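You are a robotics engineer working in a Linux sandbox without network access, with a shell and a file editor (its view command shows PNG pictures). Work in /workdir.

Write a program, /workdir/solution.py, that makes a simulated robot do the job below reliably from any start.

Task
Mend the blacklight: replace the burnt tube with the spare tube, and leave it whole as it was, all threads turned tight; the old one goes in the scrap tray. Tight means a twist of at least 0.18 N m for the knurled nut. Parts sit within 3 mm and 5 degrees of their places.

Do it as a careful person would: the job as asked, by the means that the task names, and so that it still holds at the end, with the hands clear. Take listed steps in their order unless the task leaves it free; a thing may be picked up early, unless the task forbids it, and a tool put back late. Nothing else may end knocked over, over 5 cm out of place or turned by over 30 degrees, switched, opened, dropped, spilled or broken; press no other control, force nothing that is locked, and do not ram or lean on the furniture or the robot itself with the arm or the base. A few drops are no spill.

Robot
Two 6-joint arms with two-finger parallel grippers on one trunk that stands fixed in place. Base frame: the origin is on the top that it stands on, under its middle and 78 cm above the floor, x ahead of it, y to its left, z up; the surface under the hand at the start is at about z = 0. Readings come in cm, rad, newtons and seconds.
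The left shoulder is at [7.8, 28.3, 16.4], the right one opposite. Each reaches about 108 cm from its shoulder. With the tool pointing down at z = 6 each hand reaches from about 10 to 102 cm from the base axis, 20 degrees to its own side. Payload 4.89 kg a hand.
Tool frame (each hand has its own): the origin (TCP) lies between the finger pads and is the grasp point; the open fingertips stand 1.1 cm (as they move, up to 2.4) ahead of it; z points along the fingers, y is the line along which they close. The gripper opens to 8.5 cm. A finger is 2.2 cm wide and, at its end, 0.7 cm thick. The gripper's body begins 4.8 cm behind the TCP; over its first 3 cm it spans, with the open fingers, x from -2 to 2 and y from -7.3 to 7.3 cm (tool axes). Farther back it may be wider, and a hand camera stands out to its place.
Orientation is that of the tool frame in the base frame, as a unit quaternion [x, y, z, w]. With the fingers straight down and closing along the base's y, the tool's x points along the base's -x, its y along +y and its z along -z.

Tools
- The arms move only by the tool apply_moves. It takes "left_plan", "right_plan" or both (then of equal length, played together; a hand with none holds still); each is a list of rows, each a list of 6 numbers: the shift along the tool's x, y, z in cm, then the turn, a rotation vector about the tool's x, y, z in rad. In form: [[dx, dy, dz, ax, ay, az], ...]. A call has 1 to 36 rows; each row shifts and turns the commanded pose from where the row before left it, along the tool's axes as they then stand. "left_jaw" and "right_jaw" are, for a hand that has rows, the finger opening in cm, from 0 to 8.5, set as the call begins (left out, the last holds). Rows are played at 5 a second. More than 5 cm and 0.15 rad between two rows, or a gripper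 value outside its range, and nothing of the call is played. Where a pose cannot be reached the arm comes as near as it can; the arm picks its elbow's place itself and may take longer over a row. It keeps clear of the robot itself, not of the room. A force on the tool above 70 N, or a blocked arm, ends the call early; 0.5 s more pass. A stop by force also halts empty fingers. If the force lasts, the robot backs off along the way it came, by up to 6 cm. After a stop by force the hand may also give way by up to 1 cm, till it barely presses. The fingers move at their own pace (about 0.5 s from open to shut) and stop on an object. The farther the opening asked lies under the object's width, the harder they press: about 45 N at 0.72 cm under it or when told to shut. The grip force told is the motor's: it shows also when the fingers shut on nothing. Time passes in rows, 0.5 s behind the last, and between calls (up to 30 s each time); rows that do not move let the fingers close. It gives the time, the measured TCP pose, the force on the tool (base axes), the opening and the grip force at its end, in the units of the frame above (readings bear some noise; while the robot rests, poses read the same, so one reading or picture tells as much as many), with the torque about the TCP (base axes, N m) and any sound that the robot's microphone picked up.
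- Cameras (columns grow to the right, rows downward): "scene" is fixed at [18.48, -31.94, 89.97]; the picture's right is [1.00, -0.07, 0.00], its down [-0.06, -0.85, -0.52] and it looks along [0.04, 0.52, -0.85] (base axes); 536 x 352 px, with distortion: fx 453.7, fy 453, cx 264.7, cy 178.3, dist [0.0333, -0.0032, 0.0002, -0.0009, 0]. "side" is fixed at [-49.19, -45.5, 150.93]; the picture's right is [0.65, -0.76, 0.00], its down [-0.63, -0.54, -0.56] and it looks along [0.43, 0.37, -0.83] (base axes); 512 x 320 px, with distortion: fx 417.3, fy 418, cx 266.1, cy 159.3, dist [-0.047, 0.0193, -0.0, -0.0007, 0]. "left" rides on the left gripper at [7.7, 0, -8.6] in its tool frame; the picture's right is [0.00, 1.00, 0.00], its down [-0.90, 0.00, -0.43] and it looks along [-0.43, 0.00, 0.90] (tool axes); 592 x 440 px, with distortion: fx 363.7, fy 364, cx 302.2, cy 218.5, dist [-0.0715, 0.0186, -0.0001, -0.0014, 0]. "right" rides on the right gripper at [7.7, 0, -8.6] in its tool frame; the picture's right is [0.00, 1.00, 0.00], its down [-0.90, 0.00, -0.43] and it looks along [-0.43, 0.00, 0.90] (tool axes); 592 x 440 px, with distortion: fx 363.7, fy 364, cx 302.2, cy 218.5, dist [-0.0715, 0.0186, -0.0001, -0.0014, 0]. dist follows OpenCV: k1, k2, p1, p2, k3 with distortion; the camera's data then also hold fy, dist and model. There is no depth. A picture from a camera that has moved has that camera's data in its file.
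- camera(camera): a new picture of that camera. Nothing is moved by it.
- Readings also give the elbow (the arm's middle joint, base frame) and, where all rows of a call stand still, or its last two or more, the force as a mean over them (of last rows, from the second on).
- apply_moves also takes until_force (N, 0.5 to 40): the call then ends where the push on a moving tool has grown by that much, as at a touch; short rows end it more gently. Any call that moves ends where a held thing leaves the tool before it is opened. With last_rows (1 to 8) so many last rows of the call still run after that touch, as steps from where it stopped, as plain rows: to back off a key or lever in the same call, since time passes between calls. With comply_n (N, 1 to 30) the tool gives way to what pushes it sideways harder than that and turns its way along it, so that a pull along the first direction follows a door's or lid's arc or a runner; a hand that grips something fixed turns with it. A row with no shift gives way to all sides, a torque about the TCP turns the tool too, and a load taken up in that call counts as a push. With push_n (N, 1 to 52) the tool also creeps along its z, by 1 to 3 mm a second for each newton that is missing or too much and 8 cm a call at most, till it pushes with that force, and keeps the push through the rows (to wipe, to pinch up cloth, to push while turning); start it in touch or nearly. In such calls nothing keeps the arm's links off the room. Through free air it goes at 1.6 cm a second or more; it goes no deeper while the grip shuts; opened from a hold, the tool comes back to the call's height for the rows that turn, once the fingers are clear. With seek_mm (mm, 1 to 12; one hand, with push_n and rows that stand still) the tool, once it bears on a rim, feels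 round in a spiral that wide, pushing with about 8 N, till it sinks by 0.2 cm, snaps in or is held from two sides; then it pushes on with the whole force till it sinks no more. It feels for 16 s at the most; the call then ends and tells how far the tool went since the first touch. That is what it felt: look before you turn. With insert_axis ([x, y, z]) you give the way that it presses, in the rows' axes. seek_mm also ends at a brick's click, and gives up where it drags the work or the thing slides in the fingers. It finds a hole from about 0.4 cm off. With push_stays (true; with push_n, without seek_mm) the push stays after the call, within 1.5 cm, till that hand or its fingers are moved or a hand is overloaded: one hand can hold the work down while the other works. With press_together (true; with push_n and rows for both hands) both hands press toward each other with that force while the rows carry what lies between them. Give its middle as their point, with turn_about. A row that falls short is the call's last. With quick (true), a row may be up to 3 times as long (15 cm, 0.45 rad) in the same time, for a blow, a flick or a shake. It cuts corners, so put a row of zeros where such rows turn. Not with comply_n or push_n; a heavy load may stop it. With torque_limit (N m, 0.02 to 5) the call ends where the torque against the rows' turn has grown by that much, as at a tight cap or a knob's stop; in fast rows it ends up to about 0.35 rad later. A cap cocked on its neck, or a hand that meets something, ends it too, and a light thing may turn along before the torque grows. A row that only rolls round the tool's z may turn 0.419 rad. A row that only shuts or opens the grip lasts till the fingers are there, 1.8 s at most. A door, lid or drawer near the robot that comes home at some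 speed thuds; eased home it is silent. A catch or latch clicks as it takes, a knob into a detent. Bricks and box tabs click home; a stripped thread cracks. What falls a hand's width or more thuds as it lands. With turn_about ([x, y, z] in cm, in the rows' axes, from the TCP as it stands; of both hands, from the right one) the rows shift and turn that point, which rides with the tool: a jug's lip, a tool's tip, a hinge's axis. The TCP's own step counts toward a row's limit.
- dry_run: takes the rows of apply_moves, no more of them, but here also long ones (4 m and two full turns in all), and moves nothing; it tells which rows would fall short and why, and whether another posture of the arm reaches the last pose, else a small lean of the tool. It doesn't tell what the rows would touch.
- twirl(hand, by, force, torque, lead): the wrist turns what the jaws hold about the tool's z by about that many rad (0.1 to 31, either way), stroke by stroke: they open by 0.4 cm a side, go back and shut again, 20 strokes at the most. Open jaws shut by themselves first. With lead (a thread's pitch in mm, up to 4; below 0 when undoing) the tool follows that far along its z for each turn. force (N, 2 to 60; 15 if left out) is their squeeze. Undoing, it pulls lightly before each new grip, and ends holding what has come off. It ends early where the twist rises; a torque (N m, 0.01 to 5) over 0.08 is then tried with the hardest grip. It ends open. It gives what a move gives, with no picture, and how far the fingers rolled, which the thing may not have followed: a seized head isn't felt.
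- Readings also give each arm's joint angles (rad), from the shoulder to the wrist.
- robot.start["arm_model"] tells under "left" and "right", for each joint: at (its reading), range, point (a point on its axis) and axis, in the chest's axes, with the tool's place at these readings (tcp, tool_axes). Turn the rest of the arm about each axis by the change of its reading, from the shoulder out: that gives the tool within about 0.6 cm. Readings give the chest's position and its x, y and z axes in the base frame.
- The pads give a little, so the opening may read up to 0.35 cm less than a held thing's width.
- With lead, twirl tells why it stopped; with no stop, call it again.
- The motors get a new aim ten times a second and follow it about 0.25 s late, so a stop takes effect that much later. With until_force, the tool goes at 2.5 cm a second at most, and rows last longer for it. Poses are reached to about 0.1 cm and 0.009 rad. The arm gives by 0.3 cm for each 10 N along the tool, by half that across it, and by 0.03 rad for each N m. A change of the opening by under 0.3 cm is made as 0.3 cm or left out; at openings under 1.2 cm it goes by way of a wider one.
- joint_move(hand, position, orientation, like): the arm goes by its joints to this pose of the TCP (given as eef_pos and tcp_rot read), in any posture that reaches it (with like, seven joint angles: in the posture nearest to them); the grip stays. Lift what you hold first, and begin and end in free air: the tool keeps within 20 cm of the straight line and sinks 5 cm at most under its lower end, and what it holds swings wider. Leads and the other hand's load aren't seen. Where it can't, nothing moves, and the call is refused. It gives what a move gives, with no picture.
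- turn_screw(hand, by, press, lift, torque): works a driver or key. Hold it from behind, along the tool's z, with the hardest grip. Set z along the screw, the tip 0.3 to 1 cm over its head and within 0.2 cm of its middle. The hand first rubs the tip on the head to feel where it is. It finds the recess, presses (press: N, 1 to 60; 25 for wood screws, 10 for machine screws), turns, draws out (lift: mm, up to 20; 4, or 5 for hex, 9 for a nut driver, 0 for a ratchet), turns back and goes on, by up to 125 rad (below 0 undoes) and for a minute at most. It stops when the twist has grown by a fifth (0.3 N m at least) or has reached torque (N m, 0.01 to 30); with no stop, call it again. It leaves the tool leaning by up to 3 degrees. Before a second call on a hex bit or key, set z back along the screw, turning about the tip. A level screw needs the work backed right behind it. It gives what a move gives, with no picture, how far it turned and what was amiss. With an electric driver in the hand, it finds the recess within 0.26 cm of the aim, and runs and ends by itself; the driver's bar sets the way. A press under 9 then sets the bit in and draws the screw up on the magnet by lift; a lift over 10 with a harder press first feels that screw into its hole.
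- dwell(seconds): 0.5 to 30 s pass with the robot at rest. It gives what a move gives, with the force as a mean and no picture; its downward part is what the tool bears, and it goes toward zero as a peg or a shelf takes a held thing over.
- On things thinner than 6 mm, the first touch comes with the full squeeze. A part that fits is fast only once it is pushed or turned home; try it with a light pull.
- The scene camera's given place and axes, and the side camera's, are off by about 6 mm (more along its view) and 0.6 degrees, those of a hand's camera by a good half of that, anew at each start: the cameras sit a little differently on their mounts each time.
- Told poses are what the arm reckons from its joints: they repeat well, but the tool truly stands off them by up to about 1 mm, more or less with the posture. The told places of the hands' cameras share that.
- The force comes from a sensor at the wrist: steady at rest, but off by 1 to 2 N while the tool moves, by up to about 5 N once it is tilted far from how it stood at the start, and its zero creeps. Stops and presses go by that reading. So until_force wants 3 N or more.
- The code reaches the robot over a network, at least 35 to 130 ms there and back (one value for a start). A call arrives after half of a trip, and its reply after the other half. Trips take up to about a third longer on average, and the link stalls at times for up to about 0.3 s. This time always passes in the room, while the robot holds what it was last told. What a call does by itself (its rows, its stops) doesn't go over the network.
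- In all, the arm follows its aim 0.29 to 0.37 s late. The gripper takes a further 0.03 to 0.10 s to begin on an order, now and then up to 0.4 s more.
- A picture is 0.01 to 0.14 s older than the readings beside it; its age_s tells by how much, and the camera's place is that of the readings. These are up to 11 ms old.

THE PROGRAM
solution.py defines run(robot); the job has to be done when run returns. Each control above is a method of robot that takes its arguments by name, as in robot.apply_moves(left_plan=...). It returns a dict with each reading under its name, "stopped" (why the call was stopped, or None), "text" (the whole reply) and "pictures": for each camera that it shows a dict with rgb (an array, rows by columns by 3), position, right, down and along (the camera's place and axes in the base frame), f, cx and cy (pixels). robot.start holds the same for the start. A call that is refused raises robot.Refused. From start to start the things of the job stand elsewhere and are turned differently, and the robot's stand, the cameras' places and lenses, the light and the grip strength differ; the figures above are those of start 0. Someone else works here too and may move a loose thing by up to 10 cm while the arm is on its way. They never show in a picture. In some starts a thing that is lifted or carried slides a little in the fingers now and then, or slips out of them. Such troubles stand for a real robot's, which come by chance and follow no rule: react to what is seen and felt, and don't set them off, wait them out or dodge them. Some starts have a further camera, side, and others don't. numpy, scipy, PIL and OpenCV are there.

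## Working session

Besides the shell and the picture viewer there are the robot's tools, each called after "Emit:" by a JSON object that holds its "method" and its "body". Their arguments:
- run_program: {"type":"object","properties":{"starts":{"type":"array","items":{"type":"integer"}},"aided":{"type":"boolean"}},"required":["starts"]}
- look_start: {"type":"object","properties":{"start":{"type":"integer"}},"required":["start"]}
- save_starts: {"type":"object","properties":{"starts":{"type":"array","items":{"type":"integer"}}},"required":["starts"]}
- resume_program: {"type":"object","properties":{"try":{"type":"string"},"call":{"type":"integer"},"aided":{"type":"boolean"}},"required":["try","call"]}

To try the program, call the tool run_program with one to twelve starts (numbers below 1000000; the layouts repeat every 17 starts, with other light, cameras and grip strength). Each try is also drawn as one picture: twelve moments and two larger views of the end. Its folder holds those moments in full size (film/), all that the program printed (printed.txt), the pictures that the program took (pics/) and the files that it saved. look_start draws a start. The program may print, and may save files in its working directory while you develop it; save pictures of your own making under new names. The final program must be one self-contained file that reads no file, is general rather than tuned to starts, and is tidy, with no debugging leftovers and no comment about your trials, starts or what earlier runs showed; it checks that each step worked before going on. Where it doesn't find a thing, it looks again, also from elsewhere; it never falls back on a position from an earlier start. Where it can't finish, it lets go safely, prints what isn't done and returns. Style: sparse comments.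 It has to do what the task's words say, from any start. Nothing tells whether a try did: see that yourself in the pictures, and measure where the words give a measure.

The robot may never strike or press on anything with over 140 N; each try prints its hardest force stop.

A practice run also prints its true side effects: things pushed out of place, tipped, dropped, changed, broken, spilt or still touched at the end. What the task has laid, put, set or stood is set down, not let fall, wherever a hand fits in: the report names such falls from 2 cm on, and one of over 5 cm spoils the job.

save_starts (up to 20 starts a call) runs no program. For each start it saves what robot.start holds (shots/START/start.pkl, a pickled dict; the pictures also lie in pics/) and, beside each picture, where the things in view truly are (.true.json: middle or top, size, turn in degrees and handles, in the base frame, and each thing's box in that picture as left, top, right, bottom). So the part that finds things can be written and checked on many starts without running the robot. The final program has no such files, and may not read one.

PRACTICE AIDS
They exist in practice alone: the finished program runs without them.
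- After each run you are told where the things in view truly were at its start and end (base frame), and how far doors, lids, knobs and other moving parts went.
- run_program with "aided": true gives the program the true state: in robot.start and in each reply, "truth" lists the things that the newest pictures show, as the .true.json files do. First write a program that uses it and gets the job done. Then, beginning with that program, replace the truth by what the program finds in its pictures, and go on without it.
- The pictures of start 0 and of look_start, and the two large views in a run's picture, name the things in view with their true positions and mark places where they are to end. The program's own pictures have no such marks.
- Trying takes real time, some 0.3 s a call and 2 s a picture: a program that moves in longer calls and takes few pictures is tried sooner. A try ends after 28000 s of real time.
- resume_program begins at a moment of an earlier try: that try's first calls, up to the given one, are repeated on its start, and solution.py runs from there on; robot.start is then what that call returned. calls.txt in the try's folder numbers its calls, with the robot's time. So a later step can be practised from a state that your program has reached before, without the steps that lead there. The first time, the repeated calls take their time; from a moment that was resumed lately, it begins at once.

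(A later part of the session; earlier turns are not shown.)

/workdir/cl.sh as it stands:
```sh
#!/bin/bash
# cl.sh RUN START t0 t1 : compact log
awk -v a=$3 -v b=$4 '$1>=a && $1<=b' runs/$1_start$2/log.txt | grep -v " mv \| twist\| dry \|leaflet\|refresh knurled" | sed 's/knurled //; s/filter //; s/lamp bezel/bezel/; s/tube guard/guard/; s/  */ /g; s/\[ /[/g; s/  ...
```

```bash
cd /workdir && echo == 9; ./cl.sh 020 9 440 9999 | tail -12; grep -c " dry " runs/020_start9/log.txt; echo == 8; ./cl.sh 020 8 330 9999 | tail -12;  echo == 4; ./cl.sh 020 4 900 9999 | tail -6; echo == 15;  ./cl.sh 020 15 1000 9999 | tail -32; echo == 0; ./cl.sh 020 0 560 9999 | grep -v "search\|refresh" | tail
```

```text
== 9
   (search failed x6)
 495.8 search pane #63 ok e0.57 at [22.17 4.48 2.21] y-90.4 t2.0 ERR [0.17 -1.22 1.01] -0.4 tt17
 495.8 refresh bezel #63 BAD e0.81 at [24.87 5.52 0.4] y-90.4 t0.0 ERR [0.27 -0.08 -0.] -0.4 tt0
 495.8 grasp pane right 0.027 6.000 [-3. -0. 1.94]
 505.0 track pane #64 ok e0.58 at [22.08 5.7 0.45] y-90.3 t0.0 ERR [0.08 -0. -0.75] -0.3 tt17
 505.0 grasp pane right 0.201 5.500 [-3. -0. 1.92]
 507.9 track pane #65 ok e0.64 at [22.06 5.65 0.45] y-90.6 t0.0 ERR [0.06 -0.05 -0.75] -0.6 tt17
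 516.1 hold pane #66 ok e0.63 at [22.16 5.58 4.74] y-90.6 t0.4 ERR [0.16 -0.02 -0.36] -0.6 tt17 rel [-2.92 -0.12
 516.1 TROUBLE there is no room to set the pane down
0
== 8
 352.6 hold burnt tube #45 ok e0.78 at [17.89 14.89 9.2] y-90.1 t1.2 ERR [-0.01 -0.01 -0.3] -0.1 tt0 rel [-0.05 
 355.4 hold burnt tube #46 ok e0.67 at [25. -14.04 9.29] y-89.4 t1.0 ERR [-0. -0.04 -0.51] 0.6 tt1 rel [-0.05 -0
 355.4 track scrap tray #46 ok e0.82 at [24.96 -13.72 1.3] y90.2 t0.0 ERR [-0.04 0.28 0.] 0.2 tt0
 362.6 track burnt tube #47 ok e0.61 at [24.94 -13.74 1.2] y89.6 t0.0 ERR [-0.06 -0.04 0.] -0.4 tt0
 366.0 search scrap tray #48 ok e0.83 at [24.97 -14.05 1.3] y90.1 t0.0 ERR [-0.03 -0.05 0.] 0.1 tt0
 366.0 track burnt tube #48 ok e0.65 at [24.95 -13.72 1.2] y90.1 t0.0 ERR [-0.05 -0.02 0.] 0.1 tt0
 366.0 STEP fit the spare tube
 401.8 grasp spare tube left 2.265 3.400 [1.86 -0. 5.32]
 413.9 track spare tube #49 ok e0.68 at [17.89 43.03 0.95] y80.0 t1.0 ERR [-0.61 0.03 0.15] -1.0 tt0
 423.9 hold spare tube #50 ok e0.41 at [18.48 38.34 4.7] y-100.3 t25.3 ERR [-1.22 -4.76 -0.1] -3.3 tt4 rel [4.66
 423.9 RELAY spare tube
 423.9 TROUBLE there is no room to set the spare tube down
== 4
 955.5 lamp blacklight #116 ok e0.90 at [17.9 -0.12 0.] y-90.1 t0.0 ERR [0. -0.12 0.] -0.1 tt0
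 955.5 seated? nut/U #116 ok e0.77 at [17.85 -9.13 8.] y-90.1 t0.0 ERR [-0.05 -0.13 0.1] -0.0 tt0 rel [0.01 -0.0
 955.5 STEP check the result
   (search failed x22)
1168.8 TROUBLE the blacklight was not found
== 15
1054.3 track scrap tray #129 BAD e0.64 at [24.55 -39.01 1.3] y90.7 t0.0 ERR [-0.45 0.09 0.] 0.7 tt0
   (search failed x1)
1054.3 track burnt tube #129 ok e0.55 at [24.83 -38.9 1.2] y92.9 t0.0 ERR [-0.07 0.1 0.] 0.9 tt115
1054.3 NO GRASP nut
1071.4 search nut/T #131 ok e0.72 at [23.94 -27.49 1.3] y84.2 t0.0 ERR [-0.06 0.01 0.] 0.0 tt90
1071.4 track scrap tray #131 BAD e0.57 at [25.05 -38.62 1.3] y90.4 t0.0 ERR [0.05 0.48 0.] 0.4 tt0
   (search failed x1)
1071.4 track burnt tube #131 ok e0.57 at [24.83 -38.89 1.2] y92.9 t0.0 ERR [-0.07 0.11 0.] 0.9 tt115
1071.4 NO GRASP nut
1087.2 search nut/T #133 ok e0.72 at [23.97 -27.51 1.3] y85.4 t0.0 ERR [-0.03 -0.01 0.] 0.0 tt90
1087.2 track scrap tray #133 BAD e0.60 at [24.61 -39.02 1.3] y90.7 t0.0 ERR [-0.39 0.08 0.] 0.7 tt0
   (search failed x1)
1087.2 track burnt tube #133 ok e0.58 at [24.81 -38.92 1.2] y93.2 t0.0 ERR [-0.09 0.08 0.] 1.2 tt115
1087.2 NO GRASP nut
1103.7 search nut/T #135 ok e0.72 at [23.96 -27.51 1.3] y85.5 t0.0 ERR [-0.04 -0.01 0.] 0.0 tt90
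1103.7 track scrap tray #135 BAD e0.63 at [24.61 -39.02 1.3] y90.6 t0.0 ERR [-0.39 0.08 0.] 0.6 tt0
   (search failed x1)
1103.7 track burnt tube #135 ok e0.57 at [24.8 -38.91 1.2] y93.3 t0.0 ERR [-0.1 0.09 0.] 1.3 tt115
1103.7 NO GRASP nut
   (search failed x13)
1281.5 search nut/T #150 ok e0.75 at [23.93 -27.51 1.3] y85.7 t0.0 ERR [-0.07 -0.01 0.] 0.0 tt90
1281.5 track scrap tray #150 BAD e0.59 at [25.04 -38.62 1.3] y90.4 t0.0 ERR [0.04 0.48 0.] 0.4 tt0
   (search failed x1)
1281.5 track burnt tube #150 ok e0.59 at [24.85 -38.91 1.2] y92.3 t0.0 ERR [-0.05 0.09 0.] 0.3 tt115
1281.5 NO GRASP nut
1298.7 search nut/T #152 ok e0.71 at [23.95 -27.47 1.3] y86.8 t0.0 ERR [-0.05 0.03 0.] 0.0 tt90
1298.7 track scrap tray #152 BAD e0.62 at [24.58 -38.97 1.3] y90.6 t0.0 ERR [-0.42 0.13 0.] 0.6 tt0
   (search failed x1)
1298.7 track burnt tube #152 BAD e0.57 at [24.88 -38.87 1.2] y91.7 t0.0 ERR [-0.02 0.13 0.] -0.3 tt115
1298.7 search burnt tube #152 ok e0.53 at [24.82 -38.87 1.2] y92.7 t0.0 ERR [-0.08 0.13 0.] 0.7 tt115
1298.7 NO GRASP nut
1315.0 TROUBLE the nut could not be gripped
== 0
 566.8 NO GRASP guard
 585.2 NO GRASP guard
 698.3 NO GRASP guard
 840.9 NO GRASP guard
 850.9 track guard #112 ok e0.68 at [24.38 20.42 0.72] y89.8 t5.5 ERR [0.08 0.12 -0.28] -0.2 tt12
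 850.9 DRAG guard [-0.03 -8.5 0.]
 868.6 NO GRASP guard
 876.8 NO GRASP guard
 885.1 NO GRASP guard
 890.2 TROUBLE the guard could not be gripped
```

```bash
cd /workdir; ls; wc -l src/*.py; cat src/a_motion.py
```

```text
__pycache__
build.py
cl.sh
ds.py
e1.py
e2.py
e3.py
ed.py
es.py
lg
lv.py
m1.py
mont.py
mounts.pkl
nl.sh
nuts17.pkl
pics
pv.py
pz.py
runs
shots
showtruth.py
sl.py
solution.py
src
src_015
src_016
src_019
start0
t1.py
t10.py
t11.py
t12.py
t13.py
t14.py
t15.py
t16.py
t17.py
t18.py
t19.py
t2.py
t20.py
t21.py
t22.py
t23.py
t24.py
t25.py
t26.py
t27.py
t28.py
t29.py
t3.py
t30.py
t31.py
t32.py
t33.py
t34.py
t35.py
t36.py
t37.py
t38.py
t39.py
t4.py
t40.py
t5.py
t6.py
t7.py
t8.py
t9.py
v
vh.py
xlib.py
   277 src/a_motion.py
   199 src/aided.py
   127 src/b_view.py
   211 src/c_shapes.py
   161 src/d_match.py
   323 src/e_bench.py
    32 src/exp1.py
   432 src/f_hands.py
   355 src/g_job.py
    88 src/h_dev.py
  2205 total
"""Replaces the blacklight's burnt tube: nuts and plates off, tubes swapped, plates and nuts on, nuts tight.

Things are found by fitting their shapes to the hand cameras' pictures. Lengths are in cm; poses are 4x4 matrices.
"""
from collections import namedtuple
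from itertools import product

import cv2
import numpy as np
from scipy.ndimage import map_coordinates, maximum_filter
from scipy.spatial import cKDTree
from scipy.spatial.transform import Rotation

PI = np.pi
UP = np.array([0.0, 0.0, 1.0])


class Trouble(Exception):
    """A step of the job could not be done."""


# ---------------------------------------------------------------- geometry

def wrap(angle):
    return (angle + PI) % (2 * PI) - PI


def turn(vector):
    return Rotation.from_rotvec(vector).as_matrix()


def rotvec(matrix):
    return Rotation.from_matrix(matrix).as_rotvec()


def norm(vector):
    return float(np.linalg.norm(vector))


def ray(yaw):
    return np.array([np.cos(yaw), np.sin(yaw), 0.0])


def frame(position=(0, 0, 0), axes=np.eye(3)):
    pose = np.eye(4)
    pose[:3, :3], pose[:3, 3] = axes, position
    return pose


def flat(x, y, z, yaw):
    return frame([x, y, z], turn([0, 0, yaw]))


def down(x, y, z, yaw):
    """Tool pose with the fingers down and the camera on the side that yaw points to."""
    return frame([x, y, z], turn([0, 0, yaw]) @ np.diag([1.0, -1.0, -1.0]))


def yaw_of(pose):
    return float(np.arctan2(pose[1, 0], pose[0, 0]))


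def shifted(pose, shift):
    return frame(pose[:3, 3] + shift, pose[:3, :3])


def at_height(pose, z):
    return shifted(pose, UP * (z - pose[2, 3]))


def carry(pose, points):
    return np.asarray(points, float) @ pose[:3, :3].T + pose[:3, 3]


def inverse(pose):
    return np.linalg.inv(pose)


def fingertip(opening):
    """How far the fingertips stand ahead of the TCP."""
    return float(np.sqrt(5.7 ** 2 - (opening / 2 - 0.5) ** 2) - 3.22)


# ---------------------------------------------------------------- arms

ROW_CM, ROW_RAD, ROLL_RAD, ROLL_MAX = 4.8, 0.145, 0.416, 2.9
UPPER_ARM, FOREARM, WRIST_LINK, TOOL_LENGTH, SIDE_OFFSET = 42.5, 39.2, 10.0, 24.2, 13.4
POSE_NOISE = np.diag(np.repeat([0.03, 0.004], 3) ** 2)


def row_between(a, b):
    step = inverse(a) @ b
    return [float(v) for v in (*step[:3, 3], *rotvec(step[:3, :3]))]


class Arm:
    """Moves one arm through poses of the base frame; aim is the pose last commanded."""

    def __init__(self, robot, name):
        self.robot, self.name = robot, name
        self.side = 1 if name == "right" else -1
        axis = robot.start["arm_model"][name]["point"][0]
        self.base = np.add(robot.start["chest position"], axis)
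        self.reply = robot.start
        self.aim, self.doubt = self.pose, POSE_NOISE

    def reading(self, key):
        return self.reply[f"{self.name}_{key}"]

    @property
    def pose(self):
        return frame(self.reading("eef_pos"), Rotation.from_quat(self.reading("tcp_rot")).as_matrix())

    @property
    def opening(self):
        return self.reading("opening")

    @property
    def force(self):
        return np.array(self.reply.get(f"{self.name}_mean force", self.reading("contact_force")))

    def heard(self, sound):
        return any(line.startswith("heard") and sound in line for line in self.reply["text"].split("\n"))

    def wrist(self, pose):
        """For a tool pose: the arm's heading, the wrist's link, and the joint before it as seen from the shoulder."""
        wrist = pose[:3, 3] - TOOL_LENGTH * pose[:3, 2] - self.base
        radius = max(np.hypot(wrist[0], wrist[1]), SIDE_OFFSET)
        heading = np.arctan2(wrist[1], wrist[0]) - self.side * np.arcsin(SIDE_OFFSET / radius)
        link = np.cross(pose[:3, 2], ray(heading + PI / 2))
        link /= norm(link)
        return heading, link, wrist - WRIST_LINK * link

    def posture(self, pose):
        """Base joint, wrist roll, and the span from shoulder to wrist, for a tool pose."""
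        heading, link, inner = self.wrist(pose)
        roll = np.arctan2(-pose[:3, 0] @ np.cross(pose[:3, 2], link), -pose[:3, 0] @ link)
        return self.side * wrap(heading), self.side * roll, np.hypot(inner @ ray(heading), inner[2]), inner @ ray(heading)

    def wrist_points(self, pose):
        """Points round the wrist's three joints."""
        heading, link, inner = self.wrist(pose)
        joints = inner + [WRIST_LINK * link, 0 * link, -self.side * SIDE_OFFSET * ray(heading + PI / 2)]
        return (self.base + joints[:, None] + 7 * np.vstack([np.eye(3), -np.eye(3)])).reshape(-1, 3)

    def within_reach(self, pose):
        _, roll, span, ahead = self.posture(pose)
        return abs(roll) < ROLL_MAX + 0.06 and 16.5 < span < UPPER_ARM + FOREARM - 2.5 and ahead > 5

    def line(self, a, b, step):
        """Poses from a to b, turning the way round that the wrist allows."""
        (base_a, roll_a, *_), (base_b, roll_b, *_) = self.posture(a), self.posture(b)
        swing = wrap(yaw_of(b) - yaw_of(a))
        needed = self.side * (wrap(base_b - base_a) - (roll_b - roll_a))
        swing += 2 * PI * round((needed - swing) / (2 * PI))
        lean = rotvec((turn(UP * swing) @ a[:3, :3]).T @ b[:3, :3])
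        shift = b[:3, 3] - a[:3, 3]
        count = int(max(1, np.ceil(norm(shift) / step), np.ceil(norm(lean) / ROW_RAD)))
        poses = []
        if abs(swing) + norm(lean) > count * ROW_RAD:
            if a[2, 2] < -0.9999 and norm(lean) < 0.02:
                rest = swing - np.sign(swing) * count * (ROW_RAD - norm(lean) / count)
                rolls = int(np.ceil(abs(rest) / ROLL_RAD))
                poses = [a @ frame(axes=turn(-UP * rest * i / rolls)) for i in range(1, rolls + 1)]
                a, swing = poses[-1], swing - rest
                lean = rotvec((turn(UP * swing) @ a[:3, :3]).T @ b[:3, :3])
            else:
                count = int(np.ceil((abs(swing) + norm(lean)) / ROW_RAD))
        for t in np.arange(1, count + 1) / count:
            poses.append(frame(a[:3, 3] + t * shift, turn(UP * swing * t) @ a[:3, :3] @ turn(lean * t)))
        return poses

    def path(self, waypoints, step=ROW_CM):
        poses = [self.aim]
        for goal in waypoints:
            poses += self.line(poses[-1], goal, step)
        return poses[1:]

    def play(self, poses, jaw=None, **options):
        """Plays the poses as rows; False if the call ended before the last one."""
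        for first in range(0, len(poses), 36):
            part = [self.aim] + poses[first:first + 36]
            rows = [np.round(row_between(a, b), 6).tolist() for a, b in zip(part, part[1:])]
            call = {f"{self.name}_plan": rows, **options}
            if jaw is not None:
                call[f"{self.name}_jaw"] = float(np.clip(jaw, 0, 8.5))
            self.reply = self.robot.apply_moves(**call)
            self.aim, pose = part[-1], self.pose
            miss = row_between(self.aim, pose)
            if self.reply["stopped"] or "out of reach" in self.reply["text"] or norm(miss[:3]) > 0.8:
                self.aim, self.doubt = self.nearest_on(part, pose), 9 * POSE_NOISE
                return False
            self.correct_aim(inverse(part[-1]) @ part[0], miss)
        return True

    def correct_aim(self, back, miss):
        """A Kalman filter for the commanded pose, which the robot does not tell. back undoes the last move."""
        axes = back[:3, :3]
        carried = np.block([[axes, np.cross(back[:3, 3], axes.T).T], [0 * axes, axes]])
        self.doubt = carried @ self.doubt @ carried.T + 0.01 * POSE_NOISE
        if norm(self.force) < 2.5:
            gain = self.doubt @ np.linalg.inv(self.doubt + POSE_NOISE)
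            change, self.doubt = gain @ miss, self.doubt - gain @ self.doubt
            self.aim = self.aim @ frame(change[:3], turn(change[3:]))

    @staticmethod
    def nearest_on(poses, pose):
        """Where the commanded pose lies after a call that ended early."""
        weight = np.array([1, 1, 1, 5, 5, 5])
        best, gap = pose, 0.35
        for a, b in zip(poses, poses[1:]):
            row, got = np.array(row_between(a, b)), np.array(row_between(a, pose))
            t = np.clip((row * weight) @ (got * weight) / max(norm(row * weight) ** 2, 1e-9), 0, 1)
            if norm((got - t * row) * weight) < gap:
                best, gap = a @ frame(t * row[:3], turn(t * row[3:])), norm((got - t * row) * weight)
        return best

    def go(self, *waypoints, jaw=None, step=ROW_CM, settle=1, **options):
        return self.play(self.path(waypoints, step) + [waypoints[-1]] * settle, jaw, **options)

    def touch(self, goal, force=4.0, step=0.4):
        """A slow move that ends at a touch; True if it touched."""
        return not self.play(self.path([goal], step), until_force=force)

    def grip(self, opening):
        self.play([self.aim], opening)

    def can_go(self, *waypoints):
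        if not all(self.within_reach(pose) for pose in waypoints):
            return False
        poses = [self.aim] + self.path(waypoints)
        keep = np.unique(np.linspace(0, len(poses) - 1, min(len(poses), 37)).round().astype(int))
        rows = [row_between(poses[i], poses[j]) for i, j in zip(keep, keep[1:])]
        verdict = self.robot.dry_run(**{f"{self.name}_plan": rows})["text"]
        log_dry(self, waypoints, len(rows), verdict)  # DEV
        return "fall short" not in verdict

    def around_base(self, base, reach, z, roll):
        heading = self.side * base
        x, y, _ = self.base + reach * ray(heading) + SIDE_OFFSET * ray(heading + self.side * PI / 2)
        return down(x, y, z, PI + heading - self.side * roll)

    def polar(self, pose):
        base, roll, _, ahead = self.posture(pose)
        return np.array([base, ahead + WRIST_LINK, pose[2, 3], roll])

    def swing(self, *goals):
        """Moves with the fingers down along arcs round the arm's own base."""
        start, poses = self.polar(self.aim), [self.aim]
        for goal in goals:
            count = 1 + int(norm(np.subtract(goal, start) * [8, 0.25, 0.25, 3]))
            for t in np.arange(1, count + 1) / count:
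                poses += self.line(poses[-1], self.around_base(*(start + t * (goal - start))), ROW_CM)
            start = np.array(goal, float)
        return self.play(poses[1:])

    def park(self):
        """Folds the arm high up with its shoulder turned away from the work."""
        if self.aim[2, 3] < 36:
            self.go(at_height(self.aim, 36), settle=0)
        base, _, _, roll = self.polar(self.aim)
        self.swing(np.array([base, 22, 60, roll]), np.array([2.36, 22, 60, np.clip(roll + 2.36 - base, -2, 2.5)]))

    def come_to(self, pose):
        """From far or from the parking place to a pose high over the work."""
        if self.aim[2, 3] < 36:
            self.go(at_height(self.aim, 36), settle=0)
        now, goal = self.polar(self.aim), self.polar(pose)
        if now[0] > 2:
            self.swing(np.array([goal[0], 22, 60, goal[3]]), goal)
        return self.go(pose)

    def stroke(self, angle, advance=0.0, jaw=None, rate=ROLL_RAD, **options):
        """Rolls about the tool's z, after the fingers have reached jaw."""
        count = int(np.ceil(abs(angle) / rate))
        poses = [self.aim @ frame(UP * advance * t, turn(UP * angle * t)) for t in np.arange(count + 1) / count]
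        return self.play(poses if jaw is not None else poses[1:], jaw, **options)
```

```bash
cd /workdir; cat src/f_hands.py
```

```text
# ---------------------------------------------------------------- taking and putting

    """A part slipped or something has moved: the step has to be begun anew."""


Grasp = namedtuple("Grasp", "cost tool hold opening")
OPEN, CAMERA = 8.5, (7.7, 0, -8.6)


def squeeze(shape):
    return shape.width - 0.3


def openings(shape):
    if shape in PLATES:
        return shape.width + 1.0, shape.width + 0.5
    return (3.7, 3.1) if shape in NUTS else (3.4, 2.4, 1.9)


def twins(shape):
    """The turns that leave a shape the same, each with how far it leans the hand sideways."""
    if shape in (NUT, UPTURNED_NUT):
        return [(flat(0, 0, 0, yaw), 0.0) for yaw in np.arange(20) * PI / 10]
    leans = (0.0,) if shape in PLATES else (0.0, -0.13, 0.13, -0.26, 0.26, -0.38, 0.38)
    return [(flat(0, 0, 0, yaw) @ frame(axes=turn([lean, 0, 0])), abs(lean)) for yaw in (0, PI) for lean in leans]


def best_along(shape):
    """A plate is held off its middle, so that the camera looks past its end."""
    return 3.0 if shape in PLATES else 0.0


def unease(tool):
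    """Low for a hand that has its camera to the right and does not hang over what stands behind the work."""
    ahead = tool[:3, :3] @ np.array([[10, 0, -7], [0, 6, -4.8], [0, -6, -4.8], [0, 0, -25]]).T
    return 0.1 * abs(wrap(yaw_of(tool) + PI / 2)) + 0.12 * max(0, (ahead[0] - 0.7 * ahead[2]).max() - 2.7)


def alike(a, b):
    return apart(a, b) < 0.6 and norm(a[:3, :3] - b[:3, :3]) < 0.05


def grasps(shape, pose):
    """Ways to grip a thing, the plainest first. A nut that is to be turned over is taken with the camera low."""
    alongs = (0.0, 0.5, -0.5) if shape in NUTS else (0.0, 1.5, -1.5, 3.0, -3.0, 4.5, -4.5, 6.0, -6.0)
    raises = (0.0, 0.25, 0.7) if shape in NUTS else (0.0, 0.25)
    best_pitch, found = 0.6 * (shape in (TIPPED_NUT, UPTURNED_NUT)), []
    for (twin, lean), along, pitch, (rank, opening), raised in product(twins(shape), alongs, np.arange(-3, 4) * 0.3,
                                                                       enumerate(openings(shape)), raises):
        if raised and (lean or pitch):
            continue
        grip = frame([along, 0, 0], turn([0, pitch, 0])) @ down(0, 0, 0, 0)
        tips = corners(box(1.1, opening / 2 + 0.7, [fingertip(shape.width)] * 2))
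        margin = 0.1 if lean else 0.25 + max(raised, 0.6 * min(abs(pose[2, 1]), 0.3) * (shape in PLATES))
        depth = (margin - shape.height / 2 - carry(twin @ grip, tips)[:, 2].min()) / -(twin @ grip)[2, 2]
        if depth < fingertip(shape.width) + (-0.2 if shape is TIPPED_NUT else 0.9 * abs(pitch) - 0.12):
            grip = grip @ frame(-UP * depth)
            tool = pose @ twin @ grip
            cost = (1.5 if shape in NUTS else 0.2) * abs(along - best_along(shape)) + 0.2 * rank + unease(tool)
            cost += 1.6 * abs(pitch - best_pitch) + 3 * lean + min(6 * raised, 2)
            if shape is TIPPED_NUT and twin[0, 0] < 0:
                cost, grip = cost + 1.5, flat(0, 0, 0, PI) @ grip
            found.append(Grasp(cost, tool, inverse(grip), opening))
    return sorted(found, key=lambda grasp: grasp.cost)


class Hand(Arm):
    """An arm with its camera and its load; hold is the load's pose in the frame of the aim."""

    def __init__(self, robot, name):
        super().__init__(robot, name)
        self.mount, self.load, self.hold = np.eye(4), None, None

    @property
    def pressing(self):
        return self.reading("finger_force") > 5

    def has(self, shape):
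        return self.pressing and abs(self.opening - shape.width) < 0.3

    def look(self):
        view = View(self.robot.camera(camera=self.name)["pictures"][self.name], self.mount)
        view.hide(self.pose, fingers(self.opening))
        return view

    def play(self, poses, jaw=None, **options):
        done = super().play(poses, jaw, **options)
        log_move(self, done)  # DEV
        if self.load:
            self.load.pose = self.aim @ self.hold
            if not self.pressing:
                self.load.lost, self.load = True, None
                log("SLIP")  # DEV
                raise Again
        return done

    def points(self):
        """Points of the tool and of its load, in the tool frame."""
        load = np.zeros((0, 3))
        if self.load:
            load = carry(self.hold, filled(box(*self.load.shape.size / 2), 1.0))
        return tool_points(self.opening), load

    def raised(self, pose, level):
        """The pose, high enough for the tool and its load to be above this level."""
        return shifted(pose, UP * max(0, level - carry(pose, np.vstack(self.points()))[:, 2].min()))

    def measure_hold(self, view):
        """Finds how the load sits in the fingers; False if it does not show."""
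        shape, pose = self.load.shape, self.aim @ self.hold
        spread = np.array([0.1, 0.07, 0.4, 0, 0.01, 0] if shape in NUTS else [0.4, 0.08, 0.35, 0.01, 0.04, 0.008])
        match = best_of([locate(view, guise, pose, spread)
                         for guise in ((NUT, UPTURNED_NUT) if shape in (NUT, UPTURNED_NUT) else (shape,))], 0.84)
        if not match.good or match.edges < (0.7 if shape in PLATES else 0.62):
            slides = product((-0.6, 0, 0.6), np.arange(-3, 4) / 4) if shape in NUTS else product(range(-7, 8, 2), [0])
            best = best_of([locate(view, match.shape, pose @ frame([slide, 0, 0], turn([0, pitch, 0])),
                                   spread * [2.5, 1, 1.5, 1, 4, 1]) for slide, pitch in slides])
            match = best if best.score > match.score + 0.08 else match
        fair = match.edges > 0.7 * shape.least[0] and match.colour > 0.8 * shape.least[1]
        match = match._replace(good=fair or likely(match))
        log("hold", match, self.load, inverse(self.aim) @ match.pose)  # DEV
        if match.good:
            self.load.shape, self.load.pose, self.hold = match.shape, match.pose, inverse(self.aim) @ match.pose
        return match.good


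class Worker:
    """Finds, takes, carries and sets down parts. The right hand works; the left one fetches."""

    def __init__(self, robot):
        self.right, self.left = Hand(robot, "right"), Hand(robot, "left")
        self.hand = self.right
        self.bench = Bench([self.right.base, self.left.base])

    def use(self, hand):
        if hand is not self.hand:
            self.hand.park()
            self.hand = hand
            hand.come_to(down(28, 22, 40, 0) if hand is self.left else down(25, 0, 42, 0))

    def is_clear(self, poses):
        tool, load = self.hand.points()
        points = np.vstack([tool, load])
        return all(self.bench.clearance(np.vstack([carry(pose, points), self.hand.wrist_points(pose)]),
                                        self.hand.load) > 0.7
                   and self.bench.clear_of_robot(carry(pose, load)) for pose in poses)

    def reaches(self, hand, pose):
        return hand.within_reach(pose) and self.bench.clearance(hand.wrist_points(pose)) > 1

    def route(self, goal, *beyond):
        """Waypoints to a pose above the goal that pass over everything, if the arm can go on from there."""
        hand = self.hand
        if not all(self.reaches(hand, pose) for pose in (goal, *beyond)):
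            return None
        refused = 0
        for level, detour in product((4.0, 8.7, 9.7, 12.0) if hand.load else (11.5,), (False, True)):
            start, end = hand.raised(hand.aim, level), hand.raised(goal, level)
            ways = [start, end]
            if detour:
                middle = (start[:3, 3] + end[:3, 3]) / 2
                middle[0] = max(middle[0], 22)
                ways[1:1] = frame(middle, start[:3, :3]), frame(middle, end[:3, :3])
            poses = [pose for a, b in zip(ways, ways[1:]) for pose in hand.line(a, b, 1.5)]
            if refused < 2 and self.is_clear([start, *poses]):
                if hand.can_go(*ways, goal, *beyond):
                    return ways
                refused += 1
        return None

    def travel(self, goal, jaw=None):
        ways = self.route(goal)
        return bool(ways) and self.hand.go(*ways, goal, jaw=jaw)

    def viewpoints(self, part):
        """Poses from which to look for a part: over its last place, then over the whole table."""
        if part.pose is not None and part is not self.bench.lamp:
            x, y, _ = part.pose[:3, 3]
            for hand, z, (shift, yaw) in product((self.right, self.left), (26, 33), ((1, 0), (-1, PI))):
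                pose = down(np.clip(x + shift, 14, 30), y, z, yaw)
                if hand is self.right or y > 25:
                    yield hand, pose
        y = 0 if self.bench.lamp.pose is None else self.bench.lamp.pose[1, 3]
        for y in (y, 24, -20, 10, -8):
            yield self.right, down(26, y, 41, 0)
        for x, y, yaw in ((24, -8, PI), (24, 16, PI), (28, -34, -PI / 2)):
            yield self.right, down(x, y, 36, yaw)
        for x, y, yaw in ((30, 28, 0), (30, 46, 0), (28, 62, 0), (30, 40, PI)):
            yield self.left, down(x, y, 36, yaw)

    def find(self, part):
        """Looks for the part till it is found; gives the picture that shows it."""
        for _ in range(2):
            for hand, pose in self.viewpoints(part):
                if hand.within_reach(pose) and (hand is self.hand or not self.hand.load):
                    self.use(hand)
                    if self.travel(pose, None if hand.load else OPEN):
                        view = hand.look()
                        if hand.load:
                            view.hide(hand.load.pose, [box(*hand.load.shape.size / 2)])
                        if self.bench.search(view, part):
                            return view
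            part.mistaken = []
        raise Trouble(f"the {part.name} was not found")

    def look_over(self):
        """Takes a picture of the table round the lamp from high up."""
        self.use(self.right)
        if self.bench.lamp.lost:
            self.find(self.bench.lamp)
        x, y, _ = self.bench.lamp.pose[:3, 3]
        if not any(self.travel(down(x + 9, share * y, 40, 0), OPEN) for share in (1, 0.7, 0.3)):
            raise Trouble("the table cannot be looked over")
        view = self.right.look()
        self.bench.survey(view)
        return view

    def has_room(self, part, tool, opening):
        """Whether the fingers can get to this pose and shut on the part."""
        points, shut = tool_points(opening), tool_points(min(opening, part.shape.width))
        return all(self.bench.clearance(carry(tool, swept), part) > 0.05
                   for swept in (points, points - 2 * UP, points - 4 * UP, shut))

    def plan_grasp(self, part, failed):
        """The first grasp that has room and that an arm reaches, with the way there."""
        fetch = 0 if part.pose[1, 3] > 20 else 2
        options = [(grasp.cost // 1.3 + extra, hand, grasp) for grasp in grasps(part.shape, part.pose)
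                   for hand, extra in ((self.right, 0), (self.left, fetch + 0.5))]
        ruled_out = {hand: [grasp.tool for grasp in failed] for hand in (self.right, self.left)}
        top = part.pose[:3, 3] + corners(box(0.9, 0.9, [part.shape.height / 2] * 2))
        for _, hand, grasp in sorted(options, key=lambda option: option[0]):
            if (self.reaches(hand, grasp.tool) and not any(alike(grasp.tool, tool) for tool in ruled_out[hand])
                    and self.has_room(part, grasp.tool, grasp.opening)):
                hover = grasp.tool @ frame(-UP * 7)
                hover = hover if tilt_of(grasp.tool) < PI - 0.1 else at_height(hover, max(14, hover[2, 3]))
                if part.shape in NUTS and not self.bench.shows(part, top, carry(hover, CAMERA)):
                    continue
                self.use(hand)
                ways = self.route(hover, grasp.tool)
                if ways:
                    return grasp, [*ways, hover]
                ruled_out[hand].append(grasp.tool)
        return None, None

    def take(self, part):
        """Ends with the part in a hand, lifted off its place."""
        bench, failed = self.bench, []
        for _ in range(12):
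            if part in bench.mounted and bench.lamp.lost:
                self.find(bench.lamp)
            if part.lost:
                bench.refresh(self.find(part), part)
            shape, planned = part.shape, part.pose
            grasp, ways = self.plan_grasp(part, failed)
            hand = self.hand
            if not grasp:
                log("NO GRASP", None, part)  # DEV
                self.work_free(part)
                failed = []
                continue
            log("grasp", None, part, None, hand.name, grasp.cost, grasp.opening, grasp.hold[:3, 3])  # DEV
            if not hand.go(*ways, jaw=grasp.opening):
                failed.append(grasp)
                hand.go(hand.raised(hand.aim, 20))
                self.look_over()
            elif not bench.track(hand.look(), part):
                part.mistaken.append(planned)
                failed.append(grasp)
            elif part.shape is shape and apart(planned, part.pose) < 1.5 and angle_between(planned, part.pose) < 0.15:
                tool = part.pose @ inverse(planned) @ grasp.tool
                if not self.has_room(part, tool, grasp.opening - 0.2):
                    continue
                hand.go(tool @ inverse(grasp.tool) @ hand.aim, tool @ frame(-UP * 3))
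                hand.touch(tool, 5, 0.4)
                if apart(hand.aim, tool) < 0.3:
                    hand.grip(squeeze(part.shape))
                    if hand.has(part.shape):
                        bench.vacated.append(Part(shape, part.pose))
                        hand.load, hand.hold, part.mistaken = part, inverse(hand.aim) @ tool @ grasp.hold, []
                        return self.lift()
                    hand.grip(grasp.opening)
                log("MISSED", None, part)  # DEV
                failed.append(grasp)
                hand.go(ways[-1])
                bench.track(hand.look(), part)
        raise Trouble(f"the {part.name} could not be gripped")

    def drags(self, part):
        """Ways to drag a plate that leans or is hemmed in to where it can be gripped: (shift, spot to press)."""
        bench, pose, shape = self.bench, part.pose, part.shape
        along, across, slope = ray(yaw_of(pose)), ray(yaw_of(pose) + PI / 2), np.arcsin(pose[2, 1])
        options = []
        if abs(slope) > 0.4:
            options.append((0, -np.sign(slope) * across * (shape.width * (1 - np.cos(slope)) / 2 + 1.2), 0.0))
        area = filled(box(*shape.size[:2] / 2, 0), 1.0)
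        for side, length in product((-1, 1), (2, 3, 4.5, 6.5, 8.5, 11)):
            spot = pose[:3, 3] + side * length * across
            level = flat(*spot[:2], bench.levels(part, spot)[-1] + shape.top, yaw_of(pose))
            for goal, end in ((level, 0.0), (shifted(pose, side * length * along), side * (PLATE_END - 1.7))):
                shift, points = (goal[:3, 3] - pose[:3, 3]) * [1, 1, 0], carry(goal, area)
                blocked = goal[2, 3] > pose[2, 3] + 0.3 or bench.sunk(part, goal) > max(bench.sunk(part, pose), 0) + 0.3
                unknown = np.mean(~bench.bare(points) & ~covered(points, bench.others(None), 1.5))
                if not blocked and any(self.has_room(part, grasp.tool, grasp.opening + 0.5)
                                       for grasp in grasps(shape, goal)[:60]):
                    options.append((length + 40 * unknown + 6 * (not bench.clear_of_robot(points + 3 * UP)), shift, end))
        return [(shift, carry(pose, [end, 0, shape.top])) for _, shift, end in sorted(options, key=lambda o: o[0])]

    def work_free(self, part):
        """For a part that offers no grip: drags it with the shut fingers, or has it looked for again."""
        bench, hand, planned = self.bench, self.right, part.pose
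        if part in bench.mounted:
            bench.lamp.lost = True
            return
        self.look_over()
        part.lost = True
        for shift, spot in self.drags(part) if part in bench.plates else ():
            tools = [down(*spot + UP * (fingertip(0) + 0.1), yaw_of(planned) + k * PI / 2) for k in range(4)]
            for tool in sorted(tools, key=unease):
                if self.has_room(part, tool, 0) and self.route(at_height(tool, 16), tool, shifted(tool, shift)):
                    self.travel(at_height(tool, 16), OPEN)
                    if bench.track(hand.look(), part) and apart(planned, part.pose) < 1.5:
                        self.drag(part, shifted(tool, part.pose[:3, 3] - planned[:3, 3]), shift)
                    return
        part.mistaken.append(planned)

    def drag(self, part, tool, shift):
        hand = self.hand
        log("DRAG", None, part, None, shift)  # DEV
        hand.go(at_height(tool, hand.aim[2, 3]), shifted(tool, UP * 3), jaw=0)
        hand.touch(shifted(tool, -UP * 1.5), 3, 0.3)
        hand.play(hand.path([shifted(hand.aim, shift)], norm(shift) / 30), push_n=7)
        hand.aim = down(*hand.pose[:3, 3], yaw_of(hand.aim))
        hand.go(at_height(hand.aim, 16))
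        part.pose, part.lost = shifted(part.pose, shift), True
        self.bench.refresh(self.find(part), part)

    def lift(self):
        hand, bench = self.hand, self.bench
        part, (_, load) = hand.load, hand.points()
        if part in bench.mounted:
            bench.mounted.remove(part)
            if hand.touch(shifted(hand.aim, UP * 0.8), 25, 0.12 if part.shape not in PLATES else 0.4):
                raise Trouble(f"the {part.name} does not come off")
        axis = min(bench.pillars, key=lambda pillar: norm(hand.aim[:2, 3] - pillar[0]))[0]
        away = np.append(part.pose[:2, 3] - axis, 0) / norm(part.pose[:2, 3] - axis)
        for distance in range(9):
            if bench.clear_of_robot(carry(shifted(hand.aim, away * distance + UP * 5), load)):
                break
        if distance:
            hand.go(shifted(hand.aim, UP * 0.5), step=0.8)
            hand.touch(shifted(hand.aim, away * (distance + 0.5)), 3, 0.4)
        level = next(level for level in (4.0, 8.7, 9.7, 12.0)
                     if level == 12 or self.is_clear([hand.raised(hand.aim, level)]) and level > part.pose[2, 3])
        hand.go(hand.raised(hand.aim, level), step=2.5)
        return hand.measure_hold(hand.look())

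    def plan_placing(self, goal, turns=None):
        """How to turn the load so that the hand has room at the goal, its opening there, and the way."""
        hand, shape = self.hand, self.hand.load.shape

        def cost(option):
            tool = goal @ option[0] @ inverse(hand.hold)
            return 3 * option[1] + unease(tool) + 0.05 * abs(hand.posture(tool)[1] - hand.posture(hand.aim)[1])

        for twin, lean in sorted(turns or twins(shape), key=cost):
            tool = goal @ twin @ inverse(hand.hold)
            for opening in openings(shape)[bool(lean):]:
                points = carry(tool, tool_points(opening))
                rise = max(0.2 + 1.5 * lean, np.clip(0.1 - points[:, 2].min(), 0, 0.9))
                if self.bench.clearance(points + UP * rise, hand.load) > 0.05:
                    ways = self.route(tool)
                    if ways:
                        return twin, lean, opening, ways
                    break
        return None

    def line_up(self, base, seat, gap, tolerance):
        """Brings the load to this gap over its seat on the base, measuring both in the same pictures."""
        hand = self.hand
        ends = corners(box(*hand.load.shape.size / 2))
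        for attempt in range(5):
            view = hand.look()
            if not hand.measure_hold(view) and tolerance < 0.2:
                return False
            view.hide(hand.load.pose, hand.load.shape.bulk)
            if base in self.bench.parts and not self.bench.track(view, base):
                return False
            wanted = shifted(base.pose @ seat, UP * gap)
            miss = carry(wanted, ends) - carry(hand.load.pose, ends)
            if np.linalg.norm(miss * [1, 1, 0.3], axis=1).max() < tolerance * (1 + attempt / 3):
                break
            tool = wanted @ inverse(hand.hold)
            if not hand.go(at_height(tool, max(tool[2, 3], hand.aim[2, 3])), tool, step=2.5):
                return False
            if tolerance >= 0.2:
                break
        return True

    def let_go(self, opening, rise=0.0):
        hand = self.hand
        if rise:
            hand.go(shifted(hand.aim, UP * rise), settle=0)
        hand.load.lost, hand.load = False, None
        hand.grip(opening)
        back = hand.aim @ frame(-UP * 3)
        hand.go(back, at_height(back, max(14, back[2, 3] + 4)), step=2.5)

    def lay(self, base, seat, turns=None):
        """Sets the load down at a seat on the base. None if the hand cannot get there."""
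        hand, part = self.hand, self.hand.load
        plan = self.plan_placing(base.pose @ seat, turns)
        if not plan:
            return None
        twin, lean, opening, ways = plan
        if not (hand.go(*ways) and self.line_up(base, seat @ twin, 1.2, 0.3)):
            return False
        hand.touch(shifted(hand.aim, -UP * (part.pose[2, 3] - part.shape.height / 2 + 0.4)))
        self.let_go(opening, 1.2 * lean)
        part.pose = base.pose @ seat
        return self.bench.track(hand.look(), part, True) and apart(part.pose, base.pose @ seat) < 3

    def lay_aside(self, near, yaws, fit=lambda spot: True, turns=None):
        """Sets the load down on a free spot of the table."""
        spots = filter(fit, self.bench.free_spots(self.hand.load, near, yaws, 3.0 if turns else 1.5))
        for spot, _ in zip(spots, range(40)):
            laid = self.lay(Part(self.hand.load.shape, spot), np.eye(4), turns)
            if laid is not None:
                return laid
        raise Trouble(f"there is no room to set the {self.hand.load.name} down")
```

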